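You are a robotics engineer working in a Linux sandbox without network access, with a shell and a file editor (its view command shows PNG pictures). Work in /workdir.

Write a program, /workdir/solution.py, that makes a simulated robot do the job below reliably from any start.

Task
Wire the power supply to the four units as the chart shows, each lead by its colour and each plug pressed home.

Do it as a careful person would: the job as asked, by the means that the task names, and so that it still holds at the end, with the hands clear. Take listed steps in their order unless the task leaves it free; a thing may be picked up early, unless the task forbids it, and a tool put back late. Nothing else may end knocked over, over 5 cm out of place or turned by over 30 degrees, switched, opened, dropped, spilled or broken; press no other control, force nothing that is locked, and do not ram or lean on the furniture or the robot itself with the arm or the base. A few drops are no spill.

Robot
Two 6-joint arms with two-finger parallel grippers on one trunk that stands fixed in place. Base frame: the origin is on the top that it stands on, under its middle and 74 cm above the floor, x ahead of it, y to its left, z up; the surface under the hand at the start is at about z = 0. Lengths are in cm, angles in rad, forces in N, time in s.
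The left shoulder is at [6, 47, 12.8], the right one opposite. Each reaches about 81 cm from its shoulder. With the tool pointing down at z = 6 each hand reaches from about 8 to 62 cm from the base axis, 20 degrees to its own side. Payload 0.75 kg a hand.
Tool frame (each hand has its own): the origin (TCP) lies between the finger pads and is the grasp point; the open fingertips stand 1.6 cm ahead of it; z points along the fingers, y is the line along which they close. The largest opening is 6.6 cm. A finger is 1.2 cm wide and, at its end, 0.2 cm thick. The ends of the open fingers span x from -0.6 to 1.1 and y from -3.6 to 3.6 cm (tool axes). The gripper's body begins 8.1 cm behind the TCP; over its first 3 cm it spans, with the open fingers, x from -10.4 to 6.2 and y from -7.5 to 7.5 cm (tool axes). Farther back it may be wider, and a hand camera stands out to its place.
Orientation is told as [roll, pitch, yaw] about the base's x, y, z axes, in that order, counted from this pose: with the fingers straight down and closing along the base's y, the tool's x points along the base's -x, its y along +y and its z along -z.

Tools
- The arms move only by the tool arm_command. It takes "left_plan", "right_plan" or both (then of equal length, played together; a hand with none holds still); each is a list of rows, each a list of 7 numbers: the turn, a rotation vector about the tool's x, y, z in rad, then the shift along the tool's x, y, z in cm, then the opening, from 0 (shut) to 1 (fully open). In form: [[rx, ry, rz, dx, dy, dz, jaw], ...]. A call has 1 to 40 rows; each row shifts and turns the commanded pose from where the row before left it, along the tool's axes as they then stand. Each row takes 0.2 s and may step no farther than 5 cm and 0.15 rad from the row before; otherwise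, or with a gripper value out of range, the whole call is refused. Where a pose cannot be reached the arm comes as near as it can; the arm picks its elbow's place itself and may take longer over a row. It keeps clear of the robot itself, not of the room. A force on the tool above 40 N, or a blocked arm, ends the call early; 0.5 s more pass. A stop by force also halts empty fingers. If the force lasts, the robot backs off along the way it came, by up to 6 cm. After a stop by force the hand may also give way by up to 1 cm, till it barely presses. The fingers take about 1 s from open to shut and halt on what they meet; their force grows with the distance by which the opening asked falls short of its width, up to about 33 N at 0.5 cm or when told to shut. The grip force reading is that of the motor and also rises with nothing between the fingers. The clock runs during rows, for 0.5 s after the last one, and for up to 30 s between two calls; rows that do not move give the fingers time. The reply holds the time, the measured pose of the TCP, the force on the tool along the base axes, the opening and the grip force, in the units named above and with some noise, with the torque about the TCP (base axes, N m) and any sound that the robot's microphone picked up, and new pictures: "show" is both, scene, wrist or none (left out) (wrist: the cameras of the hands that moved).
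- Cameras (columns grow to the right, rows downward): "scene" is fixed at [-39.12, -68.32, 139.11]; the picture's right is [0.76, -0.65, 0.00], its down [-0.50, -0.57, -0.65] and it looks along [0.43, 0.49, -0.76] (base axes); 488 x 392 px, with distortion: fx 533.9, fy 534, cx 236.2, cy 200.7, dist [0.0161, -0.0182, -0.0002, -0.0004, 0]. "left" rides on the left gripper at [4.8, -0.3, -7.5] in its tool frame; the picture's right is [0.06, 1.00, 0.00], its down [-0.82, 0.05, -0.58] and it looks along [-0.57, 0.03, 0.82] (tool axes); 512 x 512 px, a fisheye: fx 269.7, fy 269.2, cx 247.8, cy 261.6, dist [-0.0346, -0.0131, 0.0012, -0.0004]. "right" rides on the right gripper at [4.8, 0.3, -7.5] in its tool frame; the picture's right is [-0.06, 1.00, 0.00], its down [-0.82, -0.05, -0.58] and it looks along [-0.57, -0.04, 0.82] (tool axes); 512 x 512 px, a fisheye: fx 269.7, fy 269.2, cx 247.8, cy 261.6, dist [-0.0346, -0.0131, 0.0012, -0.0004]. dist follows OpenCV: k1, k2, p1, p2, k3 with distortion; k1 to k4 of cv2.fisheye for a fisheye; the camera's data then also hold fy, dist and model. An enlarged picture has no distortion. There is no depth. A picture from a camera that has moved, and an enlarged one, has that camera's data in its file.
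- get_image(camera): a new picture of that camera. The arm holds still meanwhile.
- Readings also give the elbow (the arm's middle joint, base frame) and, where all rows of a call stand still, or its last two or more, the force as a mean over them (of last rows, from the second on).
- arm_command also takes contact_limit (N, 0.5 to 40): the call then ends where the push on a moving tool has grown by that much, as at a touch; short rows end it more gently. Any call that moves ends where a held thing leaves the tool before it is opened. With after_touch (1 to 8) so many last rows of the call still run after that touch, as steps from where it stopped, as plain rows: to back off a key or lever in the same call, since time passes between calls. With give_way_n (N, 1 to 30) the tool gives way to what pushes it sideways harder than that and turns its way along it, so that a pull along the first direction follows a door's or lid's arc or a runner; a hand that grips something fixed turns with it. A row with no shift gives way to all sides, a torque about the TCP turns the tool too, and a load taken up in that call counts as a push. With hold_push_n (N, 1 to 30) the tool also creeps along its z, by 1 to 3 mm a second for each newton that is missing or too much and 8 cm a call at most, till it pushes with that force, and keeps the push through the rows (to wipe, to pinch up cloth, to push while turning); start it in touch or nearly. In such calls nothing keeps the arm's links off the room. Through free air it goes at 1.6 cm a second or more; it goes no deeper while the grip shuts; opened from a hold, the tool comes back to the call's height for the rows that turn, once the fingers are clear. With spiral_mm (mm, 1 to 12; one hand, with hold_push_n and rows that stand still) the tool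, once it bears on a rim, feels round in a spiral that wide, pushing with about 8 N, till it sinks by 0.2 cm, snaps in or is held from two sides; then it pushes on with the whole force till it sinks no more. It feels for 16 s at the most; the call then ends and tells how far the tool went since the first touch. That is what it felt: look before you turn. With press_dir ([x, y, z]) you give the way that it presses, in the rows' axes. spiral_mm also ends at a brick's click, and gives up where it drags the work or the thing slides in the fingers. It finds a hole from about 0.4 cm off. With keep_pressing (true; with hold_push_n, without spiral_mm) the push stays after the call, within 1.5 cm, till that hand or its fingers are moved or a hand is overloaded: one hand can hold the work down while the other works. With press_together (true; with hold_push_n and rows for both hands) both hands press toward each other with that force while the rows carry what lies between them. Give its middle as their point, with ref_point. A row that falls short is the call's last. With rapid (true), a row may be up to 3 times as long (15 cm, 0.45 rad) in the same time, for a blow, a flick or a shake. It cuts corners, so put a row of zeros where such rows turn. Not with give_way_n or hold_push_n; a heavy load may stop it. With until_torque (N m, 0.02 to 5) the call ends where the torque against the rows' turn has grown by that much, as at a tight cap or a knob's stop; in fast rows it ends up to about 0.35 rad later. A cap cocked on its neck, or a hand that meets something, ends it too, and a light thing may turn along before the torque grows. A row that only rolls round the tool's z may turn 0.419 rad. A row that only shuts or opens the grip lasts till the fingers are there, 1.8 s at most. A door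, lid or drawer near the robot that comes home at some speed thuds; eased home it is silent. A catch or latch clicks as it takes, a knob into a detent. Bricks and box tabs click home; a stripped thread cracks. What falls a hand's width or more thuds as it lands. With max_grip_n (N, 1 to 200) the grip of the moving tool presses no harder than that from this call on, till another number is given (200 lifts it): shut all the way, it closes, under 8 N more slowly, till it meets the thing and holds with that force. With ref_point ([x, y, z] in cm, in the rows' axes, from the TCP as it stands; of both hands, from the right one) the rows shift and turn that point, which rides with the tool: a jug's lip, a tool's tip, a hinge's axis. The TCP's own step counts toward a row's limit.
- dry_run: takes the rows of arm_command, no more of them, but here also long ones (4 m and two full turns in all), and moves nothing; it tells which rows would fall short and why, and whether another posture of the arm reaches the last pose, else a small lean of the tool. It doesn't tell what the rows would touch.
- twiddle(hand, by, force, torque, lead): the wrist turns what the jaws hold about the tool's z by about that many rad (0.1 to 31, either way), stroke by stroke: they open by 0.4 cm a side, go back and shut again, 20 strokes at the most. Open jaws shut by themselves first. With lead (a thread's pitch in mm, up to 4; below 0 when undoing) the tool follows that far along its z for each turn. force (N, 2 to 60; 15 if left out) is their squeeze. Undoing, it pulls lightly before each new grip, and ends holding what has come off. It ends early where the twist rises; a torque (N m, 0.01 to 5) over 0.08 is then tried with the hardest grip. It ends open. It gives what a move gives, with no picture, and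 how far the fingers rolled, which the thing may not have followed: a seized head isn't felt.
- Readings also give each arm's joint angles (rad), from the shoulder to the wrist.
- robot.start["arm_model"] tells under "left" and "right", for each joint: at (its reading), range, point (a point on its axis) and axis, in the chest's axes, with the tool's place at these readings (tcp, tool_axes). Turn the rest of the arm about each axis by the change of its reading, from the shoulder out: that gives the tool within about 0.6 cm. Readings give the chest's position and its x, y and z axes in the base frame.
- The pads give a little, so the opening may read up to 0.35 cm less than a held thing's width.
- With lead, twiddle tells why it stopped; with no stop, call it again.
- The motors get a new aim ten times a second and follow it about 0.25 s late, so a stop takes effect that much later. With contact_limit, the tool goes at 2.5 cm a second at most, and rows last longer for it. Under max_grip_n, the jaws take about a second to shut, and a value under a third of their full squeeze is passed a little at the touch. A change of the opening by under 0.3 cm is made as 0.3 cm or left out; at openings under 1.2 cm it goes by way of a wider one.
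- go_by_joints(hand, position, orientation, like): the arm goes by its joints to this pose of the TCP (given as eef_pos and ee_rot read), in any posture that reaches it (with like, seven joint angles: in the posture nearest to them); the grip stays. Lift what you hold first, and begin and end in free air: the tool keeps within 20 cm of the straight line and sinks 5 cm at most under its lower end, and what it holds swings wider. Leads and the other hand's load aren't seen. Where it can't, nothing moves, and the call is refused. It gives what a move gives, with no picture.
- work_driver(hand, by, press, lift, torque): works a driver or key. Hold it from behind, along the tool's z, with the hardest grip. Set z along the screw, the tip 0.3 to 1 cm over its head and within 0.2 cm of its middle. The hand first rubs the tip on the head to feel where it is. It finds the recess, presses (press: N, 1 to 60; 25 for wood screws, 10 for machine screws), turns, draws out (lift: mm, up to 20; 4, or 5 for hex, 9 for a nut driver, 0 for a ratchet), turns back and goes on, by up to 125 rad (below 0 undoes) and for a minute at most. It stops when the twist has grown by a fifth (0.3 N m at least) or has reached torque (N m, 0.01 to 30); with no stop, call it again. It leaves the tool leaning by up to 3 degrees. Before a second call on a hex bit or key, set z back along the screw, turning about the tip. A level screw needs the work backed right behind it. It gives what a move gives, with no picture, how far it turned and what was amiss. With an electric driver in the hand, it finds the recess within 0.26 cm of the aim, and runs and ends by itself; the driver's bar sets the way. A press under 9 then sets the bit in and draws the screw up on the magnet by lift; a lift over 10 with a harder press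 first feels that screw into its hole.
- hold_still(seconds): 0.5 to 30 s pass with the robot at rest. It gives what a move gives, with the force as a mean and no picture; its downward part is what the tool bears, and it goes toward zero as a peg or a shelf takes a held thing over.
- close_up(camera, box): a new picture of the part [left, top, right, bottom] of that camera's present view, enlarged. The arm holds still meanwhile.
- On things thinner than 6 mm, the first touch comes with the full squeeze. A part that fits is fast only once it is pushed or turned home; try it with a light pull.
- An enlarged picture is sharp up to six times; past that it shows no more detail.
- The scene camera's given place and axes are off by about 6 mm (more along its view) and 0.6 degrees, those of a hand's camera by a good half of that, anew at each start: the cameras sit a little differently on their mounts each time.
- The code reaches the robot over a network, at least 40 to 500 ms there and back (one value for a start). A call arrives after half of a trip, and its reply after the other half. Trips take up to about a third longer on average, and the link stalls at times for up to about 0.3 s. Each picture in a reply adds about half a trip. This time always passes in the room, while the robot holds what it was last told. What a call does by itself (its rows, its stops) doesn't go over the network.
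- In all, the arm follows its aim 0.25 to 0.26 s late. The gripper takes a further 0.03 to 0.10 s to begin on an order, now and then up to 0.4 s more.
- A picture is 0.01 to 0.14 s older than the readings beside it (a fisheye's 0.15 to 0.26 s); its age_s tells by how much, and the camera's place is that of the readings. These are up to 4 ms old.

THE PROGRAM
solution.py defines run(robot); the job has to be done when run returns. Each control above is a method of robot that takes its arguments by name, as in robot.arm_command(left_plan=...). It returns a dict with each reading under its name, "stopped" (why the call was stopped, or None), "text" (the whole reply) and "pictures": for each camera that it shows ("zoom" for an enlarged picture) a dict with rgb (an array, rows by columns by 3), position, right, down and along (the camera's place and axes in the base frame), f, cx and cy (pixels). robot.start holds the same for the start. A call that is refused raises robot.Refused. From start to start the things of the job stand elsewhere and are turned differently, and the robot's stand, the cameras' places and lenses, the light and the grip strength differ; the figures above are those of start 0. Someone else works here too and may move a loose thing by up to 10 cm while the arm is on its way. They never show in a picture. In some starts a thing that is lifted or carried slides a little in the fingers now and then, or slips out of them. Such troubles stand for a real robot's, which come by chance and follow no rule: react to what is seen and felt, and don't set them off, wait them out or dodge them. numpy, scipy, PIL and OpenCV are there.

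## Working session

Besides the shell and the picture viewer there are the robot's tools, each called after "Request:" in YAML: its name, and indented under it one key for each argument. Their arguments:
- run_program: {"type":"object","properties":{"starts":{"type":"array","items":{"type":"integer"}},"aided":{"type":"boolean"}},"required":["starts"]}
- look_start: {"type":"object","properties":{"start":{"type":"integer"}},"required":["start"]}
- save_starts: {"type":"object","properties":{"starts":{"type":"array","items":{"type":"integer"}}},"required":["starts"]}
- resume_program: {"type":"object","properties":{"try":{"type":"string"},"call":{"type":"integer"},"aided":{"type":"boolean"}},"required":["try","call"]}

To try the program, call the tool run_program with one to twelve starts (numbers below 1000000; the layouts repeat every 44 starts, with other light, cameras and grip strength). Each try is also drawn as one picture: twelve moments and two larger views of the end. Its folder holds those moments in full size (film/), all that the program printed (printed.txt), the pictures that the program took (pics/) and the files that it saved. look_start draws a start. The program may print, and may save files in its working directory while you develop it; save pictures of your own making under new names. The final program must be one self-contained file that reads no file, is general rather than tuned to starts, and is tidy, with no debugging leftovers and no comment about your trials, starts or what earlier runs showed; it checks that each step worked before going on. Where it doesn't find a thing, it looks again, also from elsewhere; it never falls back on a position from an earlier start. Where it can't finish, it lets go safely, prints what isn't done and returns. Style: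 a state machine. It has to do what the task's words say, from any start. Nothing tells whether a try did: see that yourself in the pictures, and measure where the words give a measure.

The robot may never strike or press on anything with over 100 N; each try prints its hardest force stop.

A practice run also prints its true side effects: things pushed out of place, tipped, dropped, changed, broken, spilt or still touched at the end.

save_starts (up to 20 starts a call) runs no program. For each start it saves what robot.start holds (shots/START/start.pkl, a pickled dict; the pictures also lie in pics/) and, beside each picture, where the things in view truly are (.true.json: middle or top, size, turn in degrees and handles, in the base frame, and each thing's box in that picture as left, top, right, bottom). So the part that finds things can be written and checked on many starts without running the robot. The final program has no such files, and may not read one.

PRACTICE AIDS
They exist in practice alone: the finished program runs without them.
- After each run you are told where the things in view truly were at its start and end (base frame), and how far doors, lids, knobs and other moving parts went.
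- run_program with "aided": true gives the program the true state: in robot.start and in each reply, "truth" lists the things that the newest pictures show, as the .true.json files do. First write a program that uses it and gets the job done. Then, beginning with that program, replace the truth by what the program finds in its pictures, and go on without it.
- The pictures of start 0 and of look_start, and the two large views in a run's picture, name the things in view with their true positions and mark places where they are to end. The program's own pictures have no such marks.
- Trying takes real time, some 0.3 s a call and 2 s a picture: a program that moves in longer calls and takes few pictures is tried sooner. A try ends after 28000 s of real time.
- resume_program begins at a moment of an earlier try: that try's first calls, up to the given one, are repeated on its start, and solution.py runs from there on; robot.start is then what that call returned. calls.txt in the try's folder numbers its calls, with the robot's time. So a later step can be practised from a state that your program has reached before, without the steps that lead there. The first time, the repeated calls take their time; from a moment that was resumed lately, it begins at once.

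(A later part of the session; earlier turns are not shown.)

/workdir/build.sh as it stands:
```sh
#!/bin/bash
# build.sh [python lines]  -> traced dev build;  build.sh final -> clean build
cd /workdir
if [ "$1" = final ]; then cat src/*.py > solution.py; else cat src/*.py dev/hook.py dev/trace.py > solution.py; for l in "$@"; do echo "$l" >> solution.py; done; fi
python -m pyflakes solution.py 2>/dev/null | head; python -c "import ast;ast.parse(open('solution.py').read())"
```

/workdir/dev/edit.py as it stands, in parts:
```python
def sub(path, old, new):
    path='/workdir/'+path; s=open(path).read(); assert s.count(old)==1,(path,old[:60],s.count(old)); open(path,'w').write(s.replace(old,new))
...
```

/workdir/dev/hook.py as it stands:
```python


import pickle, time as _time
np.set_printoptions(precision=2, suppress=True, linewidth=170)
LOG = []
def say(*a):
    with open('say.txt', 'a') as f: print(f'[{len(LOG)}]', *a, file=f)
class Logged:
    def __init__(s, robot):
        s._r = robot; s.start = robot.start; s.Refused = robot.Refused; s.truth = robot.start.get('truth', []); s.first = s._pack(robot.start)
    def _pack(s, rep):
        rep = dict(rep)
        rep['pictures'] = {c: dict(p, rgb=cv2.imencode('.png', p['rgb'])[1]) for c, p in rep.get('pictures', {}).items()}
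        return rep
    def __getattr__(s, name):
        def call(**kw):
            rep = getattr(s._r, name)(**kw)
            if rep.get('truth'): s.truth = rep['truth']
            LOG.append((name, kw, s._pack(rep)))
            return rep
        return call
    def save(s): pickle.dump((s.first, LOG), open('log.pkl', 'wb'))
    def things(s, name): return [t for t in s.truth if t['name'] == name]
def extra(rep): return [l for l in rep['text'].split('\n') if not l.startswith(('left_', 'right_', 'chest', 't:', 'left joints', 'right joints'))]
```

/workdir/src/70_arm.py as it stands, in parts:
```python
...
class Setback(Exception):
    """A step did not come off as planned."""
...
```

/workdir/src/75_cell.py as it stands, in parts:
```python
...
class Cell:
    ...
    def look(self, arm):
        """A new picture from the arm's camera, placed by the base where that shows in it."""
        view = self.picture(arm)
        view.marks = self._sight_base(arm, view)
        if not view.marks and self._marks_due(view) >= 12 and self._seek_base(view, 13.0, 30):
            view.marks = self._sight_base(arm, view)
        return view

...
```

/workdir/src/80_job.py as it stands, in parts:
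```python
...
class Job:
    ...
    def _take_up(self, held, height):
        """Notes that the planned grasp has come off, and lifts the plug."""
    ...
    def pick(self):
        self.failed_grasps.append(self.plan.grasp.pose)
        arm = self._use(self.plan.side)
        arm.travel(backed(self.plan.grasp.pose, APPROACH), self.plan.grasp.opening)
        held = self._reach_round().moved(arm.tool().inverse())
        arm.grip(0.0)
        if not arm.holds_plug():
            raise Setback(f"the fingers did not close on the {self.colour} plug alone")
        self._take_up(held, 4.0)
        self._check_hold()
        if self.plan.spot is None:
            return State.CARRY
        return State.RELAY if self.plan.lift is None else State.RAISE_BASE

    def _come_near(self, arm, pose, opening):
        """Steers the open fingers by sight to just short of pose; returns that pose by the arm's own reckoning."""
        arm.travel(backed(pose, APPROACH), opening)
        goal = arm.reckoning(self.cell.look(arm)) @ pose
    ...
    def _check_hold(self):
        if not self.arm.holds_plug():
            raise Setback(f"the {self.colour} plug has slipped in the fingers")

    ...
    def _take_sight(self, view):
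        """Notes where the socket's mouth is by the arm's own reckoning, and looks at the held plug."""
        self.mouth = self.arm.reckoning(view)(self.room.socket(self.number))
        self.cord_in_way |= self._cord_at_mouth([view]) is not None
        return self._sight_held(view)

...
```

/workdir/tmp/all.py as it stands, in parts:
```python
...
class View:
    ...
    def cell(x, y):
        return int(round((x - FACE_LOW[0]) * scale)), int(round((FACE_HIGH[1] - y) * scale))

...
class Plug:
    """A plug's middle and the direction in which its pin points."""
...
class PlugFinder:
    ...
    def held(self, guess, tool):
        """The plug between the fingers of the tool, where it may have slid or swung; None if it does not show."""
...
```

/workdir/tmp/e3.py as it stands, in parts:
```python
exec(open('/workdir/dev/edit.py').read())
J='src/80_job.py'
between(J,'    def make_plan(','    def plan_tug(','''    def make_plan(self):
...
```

```bash
cd /workdir && python dev/pics.py 047_start69 2 330 583 586 && cp tmp/m.png tmp/m1.png && python dev/pics.py 047_start93 3 330 554 557 590 && python -c "
import cv2,numpy as np
a,b=cv2.imread('tmp/m1.png'),cv2.imread('tmp/m.png'); cv2.imwrite('tmp/m.png',np.hstack([a,b]))"; sed -n 1,128p src/20_view.py
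```

```text
# ---------------------------------------------------------------- pictures

# Corners of one finger: x, distance from its pad's plane, z (tool axes).
FINGER_HULL = np.array([(-0.6, -0.03, 1.65), (0.8, -0.03, 1.65), (0.8, 0.2, 1.65), (-0.6, 0.2, 1.65),
                        (2.35, 0.45, -4.3), (2.4, 2.55, -4.3), (-2.8, 0.45, -4.6), (2.2, 2.9, -5.0),
                        (-2.0, 0.7, -7.2), (1.8, 0.7, -7.2), (1.8, 2.9, -7.2)])

# Each lead's colour as (red minus green, yellow minus blue) once the light's tint is taken out.
HUES = {"red": (0.66, 0.34), "blue": (-0.2, -0.58), "yellow": (0.13, 0.72), "green": (-0.42, 0.13)}


class View:
    """One picture with its lens and the best estimate of where it was taken from."""

    def __init__(self, picture, mount=None, opening=0.0, light=None):
        self.rgb = np.ascontiguousarray(picture["rgb"], np.uint8)
        self.size = np.array(self.rgb.shape[1::-1])
        self.focal = np.array([picture["f"], picture.get("fy", picture["f"])], float)
        self.centre = np.array([picture["cx"], picture["cy"]], float)
        self.fisheye = picture.get("model") == "fisheye"
        self.dist = np.array(picture.get("dist", np.zeros(4)), float)
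        axes = np.column_stack([picture["right"], picture["down"], picture["along"]])
        self.pose = Pose(Rotation.from_matrix(axes).as_matrix(), picture["position"])
        self.free = np.ones(self.rgb.shape[:2], np.uint8)
        if self.fisheye:
            rows, cols = np.indices(self.free.shape)
            self.free[np.hypot(cols - self.centre[0], rows - self.centre[1]) > 1.02 * self.focal[0]] = 0
        if mount is not None:
            self._mask_gripper(mount, opening)
        self.light = self._light() if light is None else light
        self.marks = 0
        self._outlines = {}

    def _light(self):
        """The colour of the picture's bright parts."""
        value = self.rgb.max(axis=2)
        white = np.percentile(value, 90)
        bright = self.rgb[value >= 0.5 * white] + 1.0
        return np.median(bright / bright.mean(axis=1, keepdims=True), axis=0) * (white + 1)

    def colour_depth(self, colour):
        """For each pixel, how many pixels it lies inside (above 0) or outside a patch of that colour."""
        if colour not in self._outlines:
            tinted = cv2.GaussianBlur(self.rgb.astype(np.float32), (0, 0), 0.6 if self.fisheye else 1.0) / self.light
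            r, g, b = np.moveaxis(tinted / (tinted.max(axis=2, keepdims=True) + 0.05), 2, 0)
            hue = complex(*HUES[colour])
            ratio = ((r - g) + 1j * ((r + g) / 2 - b)) / hue
            share = ratio.real - 2 * np.maximum(np.abs(ratio.imag) - 0.16, 0)
            share = cv2.resize(share.astype(np.float32), None, fx=2, fy=2)
            inside = (share > 0.52).astype(np.uint8)
            inside = cv2.morphologyEx(inside, cv2.MORPH_OPEN, np.ones((3, 3), np.uint8))
            holes, count = ndimage.label(inside == 0)
            inside[(np.bincount(holes.ravel()) < 60)[holes]] = 1
            depth = np.where(inside, cv2.distanceTransform(inside, cv2.DIST_L2, 5) - 0.5,
                             0.5 - np.minimum(cv2.distanceTransform(1 - inside, cv2.DIST_L2, 5), 400))
            self._outlines[colour] = cv2.resize(depth / 2, tuple(self.size), interpolation=cv2.INTER_AREA)
        return self._outlines[colour]

    def uncovered(self, colour, pixels, margin=None):
        """Whether the pixels are clear of the leads of the other colours, which may hide this one."""
        margin = (0 if self.fisheye else 3) if margin is None else margin
        return np.all([self.sample(self.colour_depth(other), pixels, -999) < -margin
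                       for other in HUES if other != colour], axis=0)

    def blobs(self, colour, least=1.5):
        """The thickest places of the patches of that colour: pixels and radii in pixels."""
        depth = cv2.GaussianBlur(self.colour_depth(colour), (0, 0), 0.7)
        rows, cols = np.nonzero((depth >= least) & (depth >= ndimage.maximum_filter(depth, 5)) & (self.free > 0))
        found = np.zeros((0, 3))
        for spot in sorted(zip(cols, rows, depth[rows, cols] + 0.5), key=lambda spot: -spot[2]):
            if np.all(norm(found[:, :2] - spot[:2], axis=1) > 2.5 * found[:, 2]):
                found = np.vstack([found, spot])
        return found[:, :2], found[:, 2]

    def _bend(self, r):
        """Radius in the picture, in focal lengths, of a ray's angle (fisheye) or tangent (otherwise)."""
        k, r2 = self.dist, r * r
        if self.fisheye:
            return r * (1 + r2 * (k[0] + r2 * (k[1] + r2 * (k[2] + r2 * k[3]))))
        r2 = np.minimum(r2, 1.0)
        return r * (1 + r2 * (k[0] + r2 * k[1]))

    def pixels_of_local(self, c):
        side = np.hypot(c[..., 0], c[..., 1]) + 1e-9
        if self.fisheye:
            r = self._bend(np.minimum(np.arctan2(side, c[..., 2]), 1.5))
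        else:
            r = self._bend(side / np.maximum(c[..., 2], 1e-2))
        return c[..., :2] * (r / side)[..., None] * self.focal + self.centre

    def pixels(self, points, pose=None):
        return self.pixels_of_local((pose or self.pose).local(points))

    def rays(self, pixels):
        xy = (np.asarray(pixels, float) - self.centre) / self.focal
        bent = norm(xy, axis=-1) + 1e-9
        r = bent.copy()
        for _ in range(6):
            r = np.minimum(r + bent - self._bend(r), 1.5 if self.fisheye else np.inf)
        angle = r if self.fisheye else np.arctan(r)
        local = np.concatenate([xy * (np.sin(angle) / bent)[..., None], np.cos(angle)[..., None]], axis=-1)
        return local @ self.pose.R.T

    def on_plane(self, pixels, height):
        rays = self.rays(pixels)
        return self.pose.p + rays * ((height - self.pose.p[2]) / np.minimum(rays[..., 2:], -1e-3))

    def sample(self, image, pixels, outside=0):
        uv = np.asarray(pixels, np.float32)
        grid = uv if uv.ndim == 3 else uv.reshape(-1, 1, 2)
        values = cv2.remap(image, grid, None, cv2.INTER_LINEAR, borderValue=outside)
        return values.reshape(uv.shape[:-1] + image.shape[2:])

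    def shows(self, points):
        """Whether the points fall inside the picture and clear of the gripper."""
        return self.sample(self.free, self.pixels(np.atleast_2d(points))) > 0

    def _mask_gripper(self, mount, opening):
        for side in (-1, 1):
            corners = (FINGER_HULL + [0, opening / 2, 0]) * [1, side, 1]
            for a, b, c in itertools.combinations(mount.local(corners), 3):
                outline = np.concatenate([np.linspace(p, q, 8) for p, q in ((a, b), (b, c), (c, a))])
                outline = outline[outline[:, 2] > 0.3]
                if len(outline) > 2:
                    polygon = np.clip(self.pixels_of_local(outline), -9000, 9000)
                    cv2.fillPoly(self.free, [np.round(polygon).astype(np.int32)], 0)
```

View /workdir/tmp/m.png

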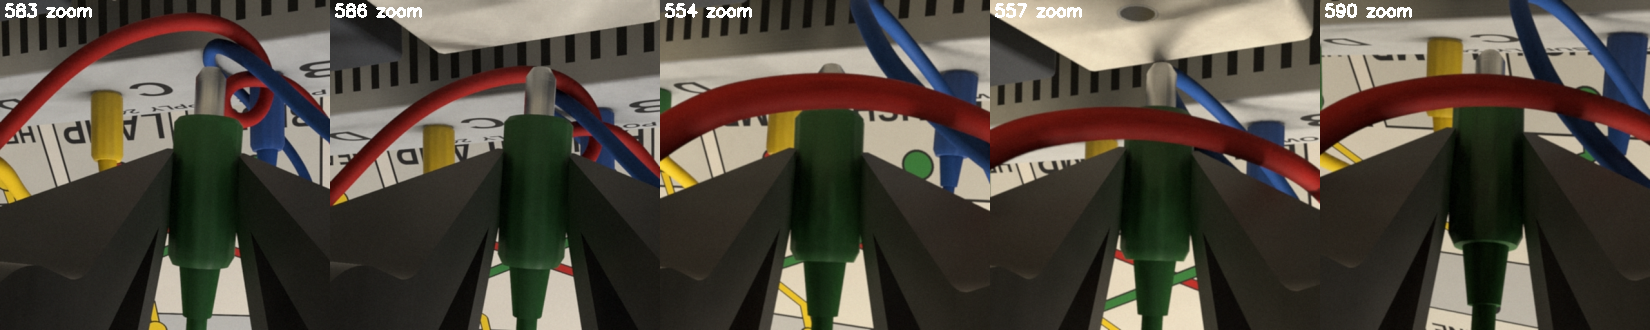

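```bash
cd /workdir && python - <<'EOF'
exec(open('dev/edit.py').read())
sub('src/80_job.py','''        self._take_up(held, 4.0)
''','''        self._take_up(Plug(held.centre * [1, 0, 1], held.axis * [1, 0, 1]), 4.0)
''')
sub('src/80_job.py','''            self._check_hold()
            if self._take_sight(self.cell.look(arm)) < 0.35:
                return
''','''            self._check_hold()
            before = arm.held
            if self._take_sight(self.cell.look(arm)) < 0.35:
                arm.held = Plug((before.centre + arm.held.centre) / 2, before.axis + arm.held.axis)
                return
        if self.rounds["aims"] > 1:
            raise Setback(f"it is not to be seen how the {self.colour} plug sits in the fingers")
''')
EOF
grep -c "held .*change inf" runs/04[47]_*/say.txt | grep -v ":0"; grep -h "picked" runs/04[47]_*/say.txt | sed -e 's/.*picked [0-9.]* \[//' -e 's/\] ax\[/ /' -e 's/\].*//' | awk '{y=$2<0?-$2:$2; a=$5<0?-$5:$5; if (y>0.3||a>0.12) print}'; ./build.sh "RESUME=('047_start66',312)" "STOP['calls']=110"
```

```text
runs/044_start114/say.txt:3
runs/047_start66/say.txt:1
runs/047_start68/say.txt:1
runs/047_start69/say.txt:12
runs/047_start73/say.txt:2
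runs/047_start93/say.txt:15
 0.7  -0.31  1.52 0.84 0.02 0.54
0.19 0.65 1.47 0.9  0.07 0.44
 0.13 -0.37  1.65 0.86 0.02 0.5 
 0.3  -0.56  1.2   0.96 -0.02 -0.28
 0.13 -0.34  1.52  0.79 -0.05  0.62
-0.05 -0.42  0.77 0.83 0.01 0.56
0.34 0.4  1.72 0.67 0.02 0.74
 0.04 -0.59  1.32  0.84 -0.06  0.54
0.01 0.33 0.81 0.81 0.   0.59
0.4  0.62 1.29 0.78 0.04 0.62
 0.47 -0.33  1.53 0.86 0.14 0.49
```

Request:
resume_program:
  try: "047_start66"
  call: 312
  aided: true

```text
start 66: the program ran to its end; ended at 557 s after 113 calls; force stops 0; side effects: rack base is still touched; rack green brush is still touched; picture: runs/048_start66/film.png
truly, at the start (base frame, cm): red lead middle [20.7, -8.4, 0.3]; red plug middle [12.0, -5.6, 0.7], turned 85.0 degrees; red plug middle [11.7, -9.8, 0.7], turned 85.0 degrees; blue lead middle [16.4, 27.0, 0.3]; blue plug middle [7.5, 29.1, 0.7], turned 91.0 degrees; blue plug middle [7.5, 24.9, 0.7], turned 91.0 degrees; yellow lead middle [41.1, 30.9, 0.3]; yellow plug middle [32.6, 34.2, 0.7], turned 82.0 degrees; yellow plug middle [32.0, 30.1, 0.7], turned 82.0 degrees; green lead middle [34.6, -14.2, 0.3]; green plug middle [25.5, -14.8, 0.7], turned 107.0 degrees; green plug middle [26.7, -18.8, 0.7], turned 107.0 degrees; machine base middle [29.0, 11.0, 2.3], turned -87.0 degrees; wiring chart middle [54.3, 11.1, 13.3], turned -96.0 degrees; new temperature probe middle [29.6, -34.5, 2.8], turned -87.0 degrees; probe holder middle [29.6, -34.5, 1.2], turned -87.0 degrees
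truly, at the end (base frame, cm): red lead middle [20.7, -8.4, 0.3]; red plug middle [12.0, -5.6, 0.7], turned 85.0 degrees; red plug middle [11.7, -9.8, 0.7], turned 85.0 degrees; blue lead middle [31.3, 16.5, 7.5]; blue plug middle [34.1, 14.5, 6.0], turned -128.0 degrees; blue plug middle [24.4, 20.7, 6.0], turned 109.0 degrees; yellow lead middle [31.3, 3.6, 12.6]; yellow plug middle [34.4, 7.9, 6.0], turned -160.0 degrees; yellow plug middle [25.3, 0.9, 6.0], turned -79.0 degrees; green lead middle [30.1, 1.3, 4.1]; green plug middle [27.7, -10.5, 0.8], turned 167.0 degrees; green plug middle [34.7, 1.4, 6.0], turned -150.0 degrees; machine base middle [29.0, 11.0, 2.3], turned -87.0 degrees; wiring chart middle [54.3, 11.1, 13.3], turned -96.0 degrees; new temperature probe middle [29.6, -34.5, 2.8], turned -87.0 degrees; probe holder middle [29.6, -34.5, 1.2], turned -87.0 degrees
```

```bash
cd /workdir && tail -8 runs/048_start66/say.txt | cut -c1-170; ls runs/048_start66/film | tail -4; python - <<'EOF'
import pickle,glob,json
first,log=pickle.load(open('runs/048_start66/log.pkl','rb'))
r=[x[2] for x in log if 'left_eef_pos' in x[2]][-1]
print({k:v for k,v in r.items() if k.endswith(('pos','rot','elbow','force'))})
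names={}
for d in glob.glob('runs/04[78]_*/log.pkl'):
    first,log=pickle.load(open(d,'rb'))
    for n,kw,r in log:
        for t in r.get('truth',[]): names.setdefault(t['name'],{})[d[5:-8]]=t
for n,v in names.items():
    if 'plug' not in n and 'lead' not in n: k=sorted(v)[-1]; print(n,len(v),k,v[k]['centre'],v[k].get('size'))
EOF
```

```text
[108]     nudge [-0.13 -0.26 -1.03] tip [ 0.03 -0.06 -0.77] F [-5.4 -5.  15.4] 1.17
[109]     nudge [-0.15 -0.23 -1.03] tip [ 0.04 -0.05 -0.82] F [ 5.8  2.3 22. ] 1.17
[110]     nudge [-0.06 -0.12 -0.47] tip [ 0.07 -0.08 -0.83] F [-8.  -9.1 23. ] 1.17
[111]     nudge [-0.26  0.22 -0.47] tip [ 0.07 -0.1  -1.06] F [-7.8 -9.9 26.5] 1.13
[112]     nudge [ 0.34 -0.82 -0.47] tip [ 0.09 -0.11 -1.11] F [ 6.4  6.1 28.5] 1.13
[113]     relax [] [34.98  0.53  6.35] [-10.3  -8.    1.4]
[113] == release green t=557 wall=1307
[113] snaps [(313, 4), (363, 4), (368, 4), (390, 4)] wall 1307
08_301s.png
09_374s.png
10_464s.png
11_557s.png
{'left_eef_pos': [30.05, 43.8, 29.81], 'left_ee_rot': [-0.031, 0.002, -0.024], 'left_contact_force': [-0.7, -1.1, -3.6], 'left_gripper_force': 0.0, 'left_elbow': [1.11, 47.5, 43.01], 'right_eef_pos': [35.51, 0.56, 6.32], 'right_ee_rot': [0.042, -0.996, 2.026], 'right_contact_force': [-10.3, -8.0, 1.4], 'right_gripper_force': 26.9, 'right_elbow': [24.0, -31.31, 31.91]}
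machine base 13 048_start66 [29.0, 11.0, 2.3] [28.4, 19.6, 4.6]
new temperature probe 13 048_start66 [29.6, -34.5, 2.8] [1.2, 1.2, 4.7]
wiring chart 13 048_start66 [54.3, 11.1, 13.3] [42.0, 19.3, 26.5]
probe holder 13 048_start66 [29.6, -34.5, 1.2] [5.4, 5.4, 2.4]
head cover 13 048_start66 [28.5, -54.8, 6.7] [19.8, 13.2, 4.4]
steamer head leaflet 13 048_start66 [60.4, -53.7, 13.3] [42.0, 19.3, 26.5]
scrap tray 5 047_start91 [26.5, -73.9, 1.1] [11.0, 8.5, 2.2]
panel leaflet 1 047_start67 [36.3, 25.3, -21.2] [42.0, 19.3, 26.5]
```

View /workdir/runs/048_start66/film.png

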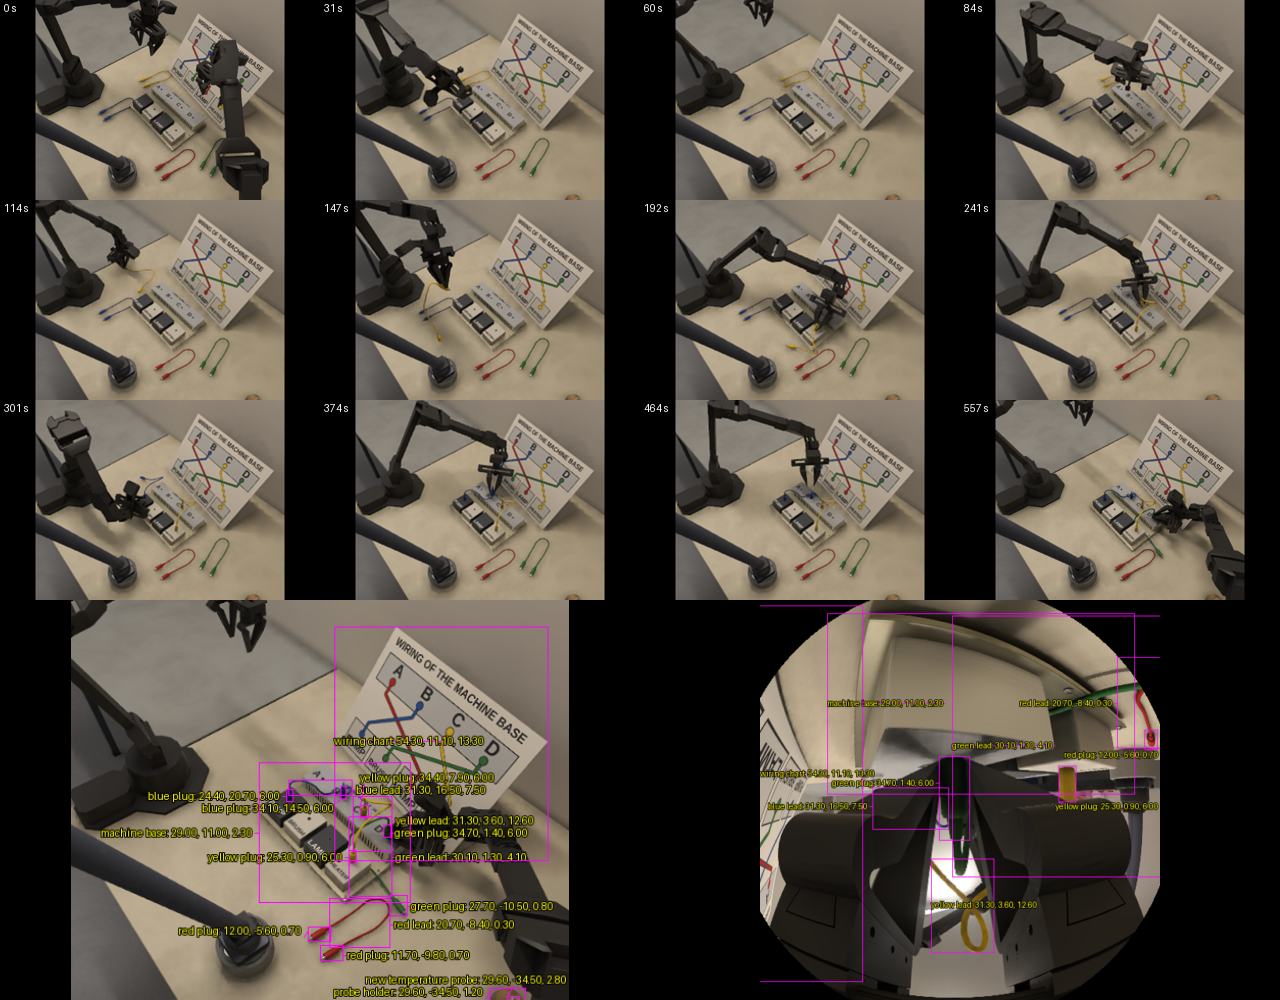

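```bash
cd /workdir && ./build.sh "RESUME=('047_start72',336)" "_restore=restore" "def restore(*a):
    job=_restore(*a); job.colour,job.number,job.arm='red',0,job.cell.arms['left']; arm=job.arm
    for x in job.cell.arms.values(): x.aim,x.aim_is_sure=x.reading(),False
    job.cell.arms['right'].jaw=1.0; arm.jaw=0; arm.held=Plug([0.16,0.03,1.1],[0.83,0.01,0.56]); job.room.loose['red']=[]
    job.tactics=Tactics(job.room,'red',job.wiring['red']); job.seat=arm.tool().shifted(-3*UP); job.plan=Plan(0,'left',None,None,0)
    job.snapped=set(job.room.seated); job.find_base=lambda: State.INSERT
    return job"
```

```text
(no output)
```

Request:
resume_program:
  try: "047_start72"
  call: 364
  aided: true

```text
start 72: the program ran to its end; ended at 815 s after 111 calls; force stops 2, the hardest at 40 N; side effects: none; picture: runs/049_start72/film.png
truly, at the start (base frame, cm): red lead middle [28.6, -6.1, 0.3]; red plug middle [21.2, -0.8, 0.7], turned 67.0 degrees; red plug middle [19.6, -4.6, 0.7], turned 67.0 degrees; blue lead middle [53.3, 40.8, 0.3]; blue plug middle [47.2, 47.7, 0.7], turned 55.0 degrees; blue plug middle [44.9, 44.2, 0.7], turned 55.0 degrees; yellow lead middle [42.9, 38.3, 0.3]; yellow plug middle [34.0, 36.5, 0.7], turned 115.0 degrees; yellow plug middle [35.7, 32.7, 0.7], turned 115.0 degrees; green lead middle [41.6, -18.2, 0.3]; green plug middle [32.6, -16.9, 0.7], turned 95.0 degrees; green plug middle [32.9, -21.1, 0.7], turned 95.0 degrees; machine base middle [37.7, 13.2, 2.3], turned -96.0 degrees; wiring chart middle [59.6, 5.1, 13.3], turned -99.0 degrees; new temperature probe middle [31.6, -31.9, 2.8], turned -96.0 degrees; probe holder middle [31.6, -31.9, 1.2], turned -96.0 degrees
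truly, at the end (base frame, cm): red lead middle [38.7, 15.7, 11.5]; red plug middle [35.1, 11.4, 6.0], turned 92.0 degrees; red plug middle [47.5, 21.9, 6.0], turned 44.0 degrees; blue lead middle [41.4, 17.8, 11.7]; blue plug middle [45.9, 15.5, 6.0], turned -28.0 degrees; blue plug middle [38.4, 24.2, 6.0], turned 85.0 degrees; yellow lead middle [36.7, 9.4, 10.8]; yellow plug middle [44.2, 9.1, 6.0], turned -92.0 degrees; yellow plug middle [33.5, 5.2, 6.1], turned -64.0 degrees; green lead middle [38.7, 10.1, 12.8]; green plug middle [42.5, 2.7, 6.0], turned 69.0 degrees; green plug middle [36.8, 17.8, 6.0], turned -179.0 degrees; head cover middle [27.5, -51.8, 6.7], turned -96.0 degrees; new temperature probe middle [31.6, -31.9, 2.8], turned -96.0 degrees; probe holder middle [31.6, -31.9, 1.2], turned -96.0 degrees; steamer head leaflet middle [59.2, -55.4, 13.3], turned -96.0 degrees
PRESS: the left arm was stopped
```

```bash
cd /workdir && grep -E "==|look|snag|feel|pecked|HEARD|cord at|seated" runs/049_start72/say.txt | sed -e 's/  */ /g' -e 's/ resid.*//' -e 's/ t=.*//' -e 's/TRUE.*//' | cut -c1-90 | head -48 | paste - - | column -t -s $'\t'; python - <<'EOF'
import pickle,glob
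for d in ['runs/049_start72/log.pkl']+sorted(glob.glob('runs/04[47]_*/log.pkl')):
    first,log=pickle.load(open(d,'rb'))
    for i,(n,kw,r) in enumerate(log):
        if r.get('stopped') and 'contact_limit' not in kw:
            s='left' if 'left_plan' in kw else 'right'; p=next(x[2] for x in log[i-1::-1] if 'left_eef_pos' in x[2])
            print(d[5:-8],i+1,s,r[s+'_eef_pos'],'before',p[s+'_contact_force'],r['stopped'][15:75])
EOF
```

```text
049_start72 56 left [37.24, 24.51, 8.22] before [1.8, -3.3, 29.9] 4 (left hand): the force on the tool passed its limit at 40 
044_start107 418 right [42.28, 2.99, 5.27] before [-1.6, 0.2, 28.3] 4 (right hand): the force on the tool passed its limit at 40
044_start107 470 right [41.91, 3.46, 8.8] before [-10.1, -15.9, 29.6] 4 (right hand): the force on the tool passed its limit at 40
044_start107 639 right [42.26, 3.85, 8.72] before [-12.5, -20.3, 30.0] 5 (right hand): the force on the tool passed its limit at 40
044_start114 659 left [37.15, 23.21, 9.82] before [-4.7, 2.9, 27.5] 4 (left hand): the force on the tool passed its limit at 40 
044_start46 459 left [31.75, 14.75, 6.53] before [6.2, -4.0, 20.6] 4 (left hand): the force on the tool passed its limit at 40 
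044_start52 181 right [31.96, 9.7, 7.08] before [-9.8, -16.0, 25.9] 2 (right hand): the force on the tool passed its limit at 40
044_start52 416 left [21.91, 11.5, 18.84] before [-1.4, 0.4, 2.7] 6 (left hand): the force on the tool passed its limit at 40 
044_start52 420 left [15.45, 11.64, 14.54] before [-0.9, -0.4, -0.6] 8 (left hand): the force on the tool passed its limit at 40 
044_start54 455 right [29.57, 16.93, 6.96] before [-1.0, -6.4, 24.3] 2 (right hand): the force on the tool passed its limit at 40
044_start56 278 right [22.4, -7.96, 14.66] before [1.3, 2.1, -6.4] 7 (right hand): the held thing left the tool; the commanded 
044_start99 560 left [24.7, 12.2, 8.94] before [4.9, -5.8, 29.4] 4 (left hand): the force on the tool passed its limit at 40 
047_start66 542 right [23.94, 13.6, 6.62] before [0.5, 3.4, 28.7] 2 (right hand): the force on the tool passed its limit at 40
047_start68 498 right [39.46, 6.42, 6.82] before [-11.9, -13.8, 22.6] 4 (right hand): the force on the tool passed its limit at 40
047_start69 922 right [28.92, 15.9, 6.5] before [-3.5, -11.1, 23.8] 2 (right hand): the force on the tool passed its limit at 40
047_start72 220 right [34.48, 15.92, 6.86] before [-6.0, -11.8, 27.1] 2 (right hand): the force on the tool passed its limit at 40
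047_start73 80 right [25.93, 2.86, 7.41] before [-4.6, -4.2, -24.1] 11 (right hand): the held thing left the tool; the commanded
047_start93 626 left [28.77, 18.22, 6.66] before [3.0, -2.1, 20.4] 4 (left hand): the force on the tool passed its limit at 40 bash: column: command not found
```

```bash
cd /workdir && cat build.sh && wc -l src/*.py && ls runs | tail -20 && awk 'length>120' src/*.py | head
```

```text
#!/bin/bash
# build.sh [python lines]  -> traced dev build;  build.sh final -> clean build
cd /workdir
if [ "$1" = final ]; then cat src/*.py > solution.py; else cat src/*.py dev/hook.py dev/trace.py > solution.py; for l in "$@"; do echo "$l" >> solution.py; done; fi
python -m pyflakes solution.py 2>/dev/null | head; python -c "import ast;ast.parse(open('solution.py').read())"
   101 src/10_geometry.py
   128 src/20_view.py
   181 src/30_base.py
    58 src/35_chart.py
   283 src/40_plug.py
    76 src/45_cord.py
    68 src/50_kinematics.py
    71 src/55_calibration.py
   147 src/60_room.py
   320 src/65_planner.py
   255 src/67_tactics.py
   234 src/70_arm.py
   115 src/75_cell.py
   796 src/80_job.py
  2833 total
044_start61
044_start62
044_start71
044_start99
045_start107
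046_start52
047_start64
047_start65
047_start66
047_start67
047_start68
047_start69
047_start72
047_start73
047_start88
047_start91
047_start92
047_start93
048_start66
049_start72
```

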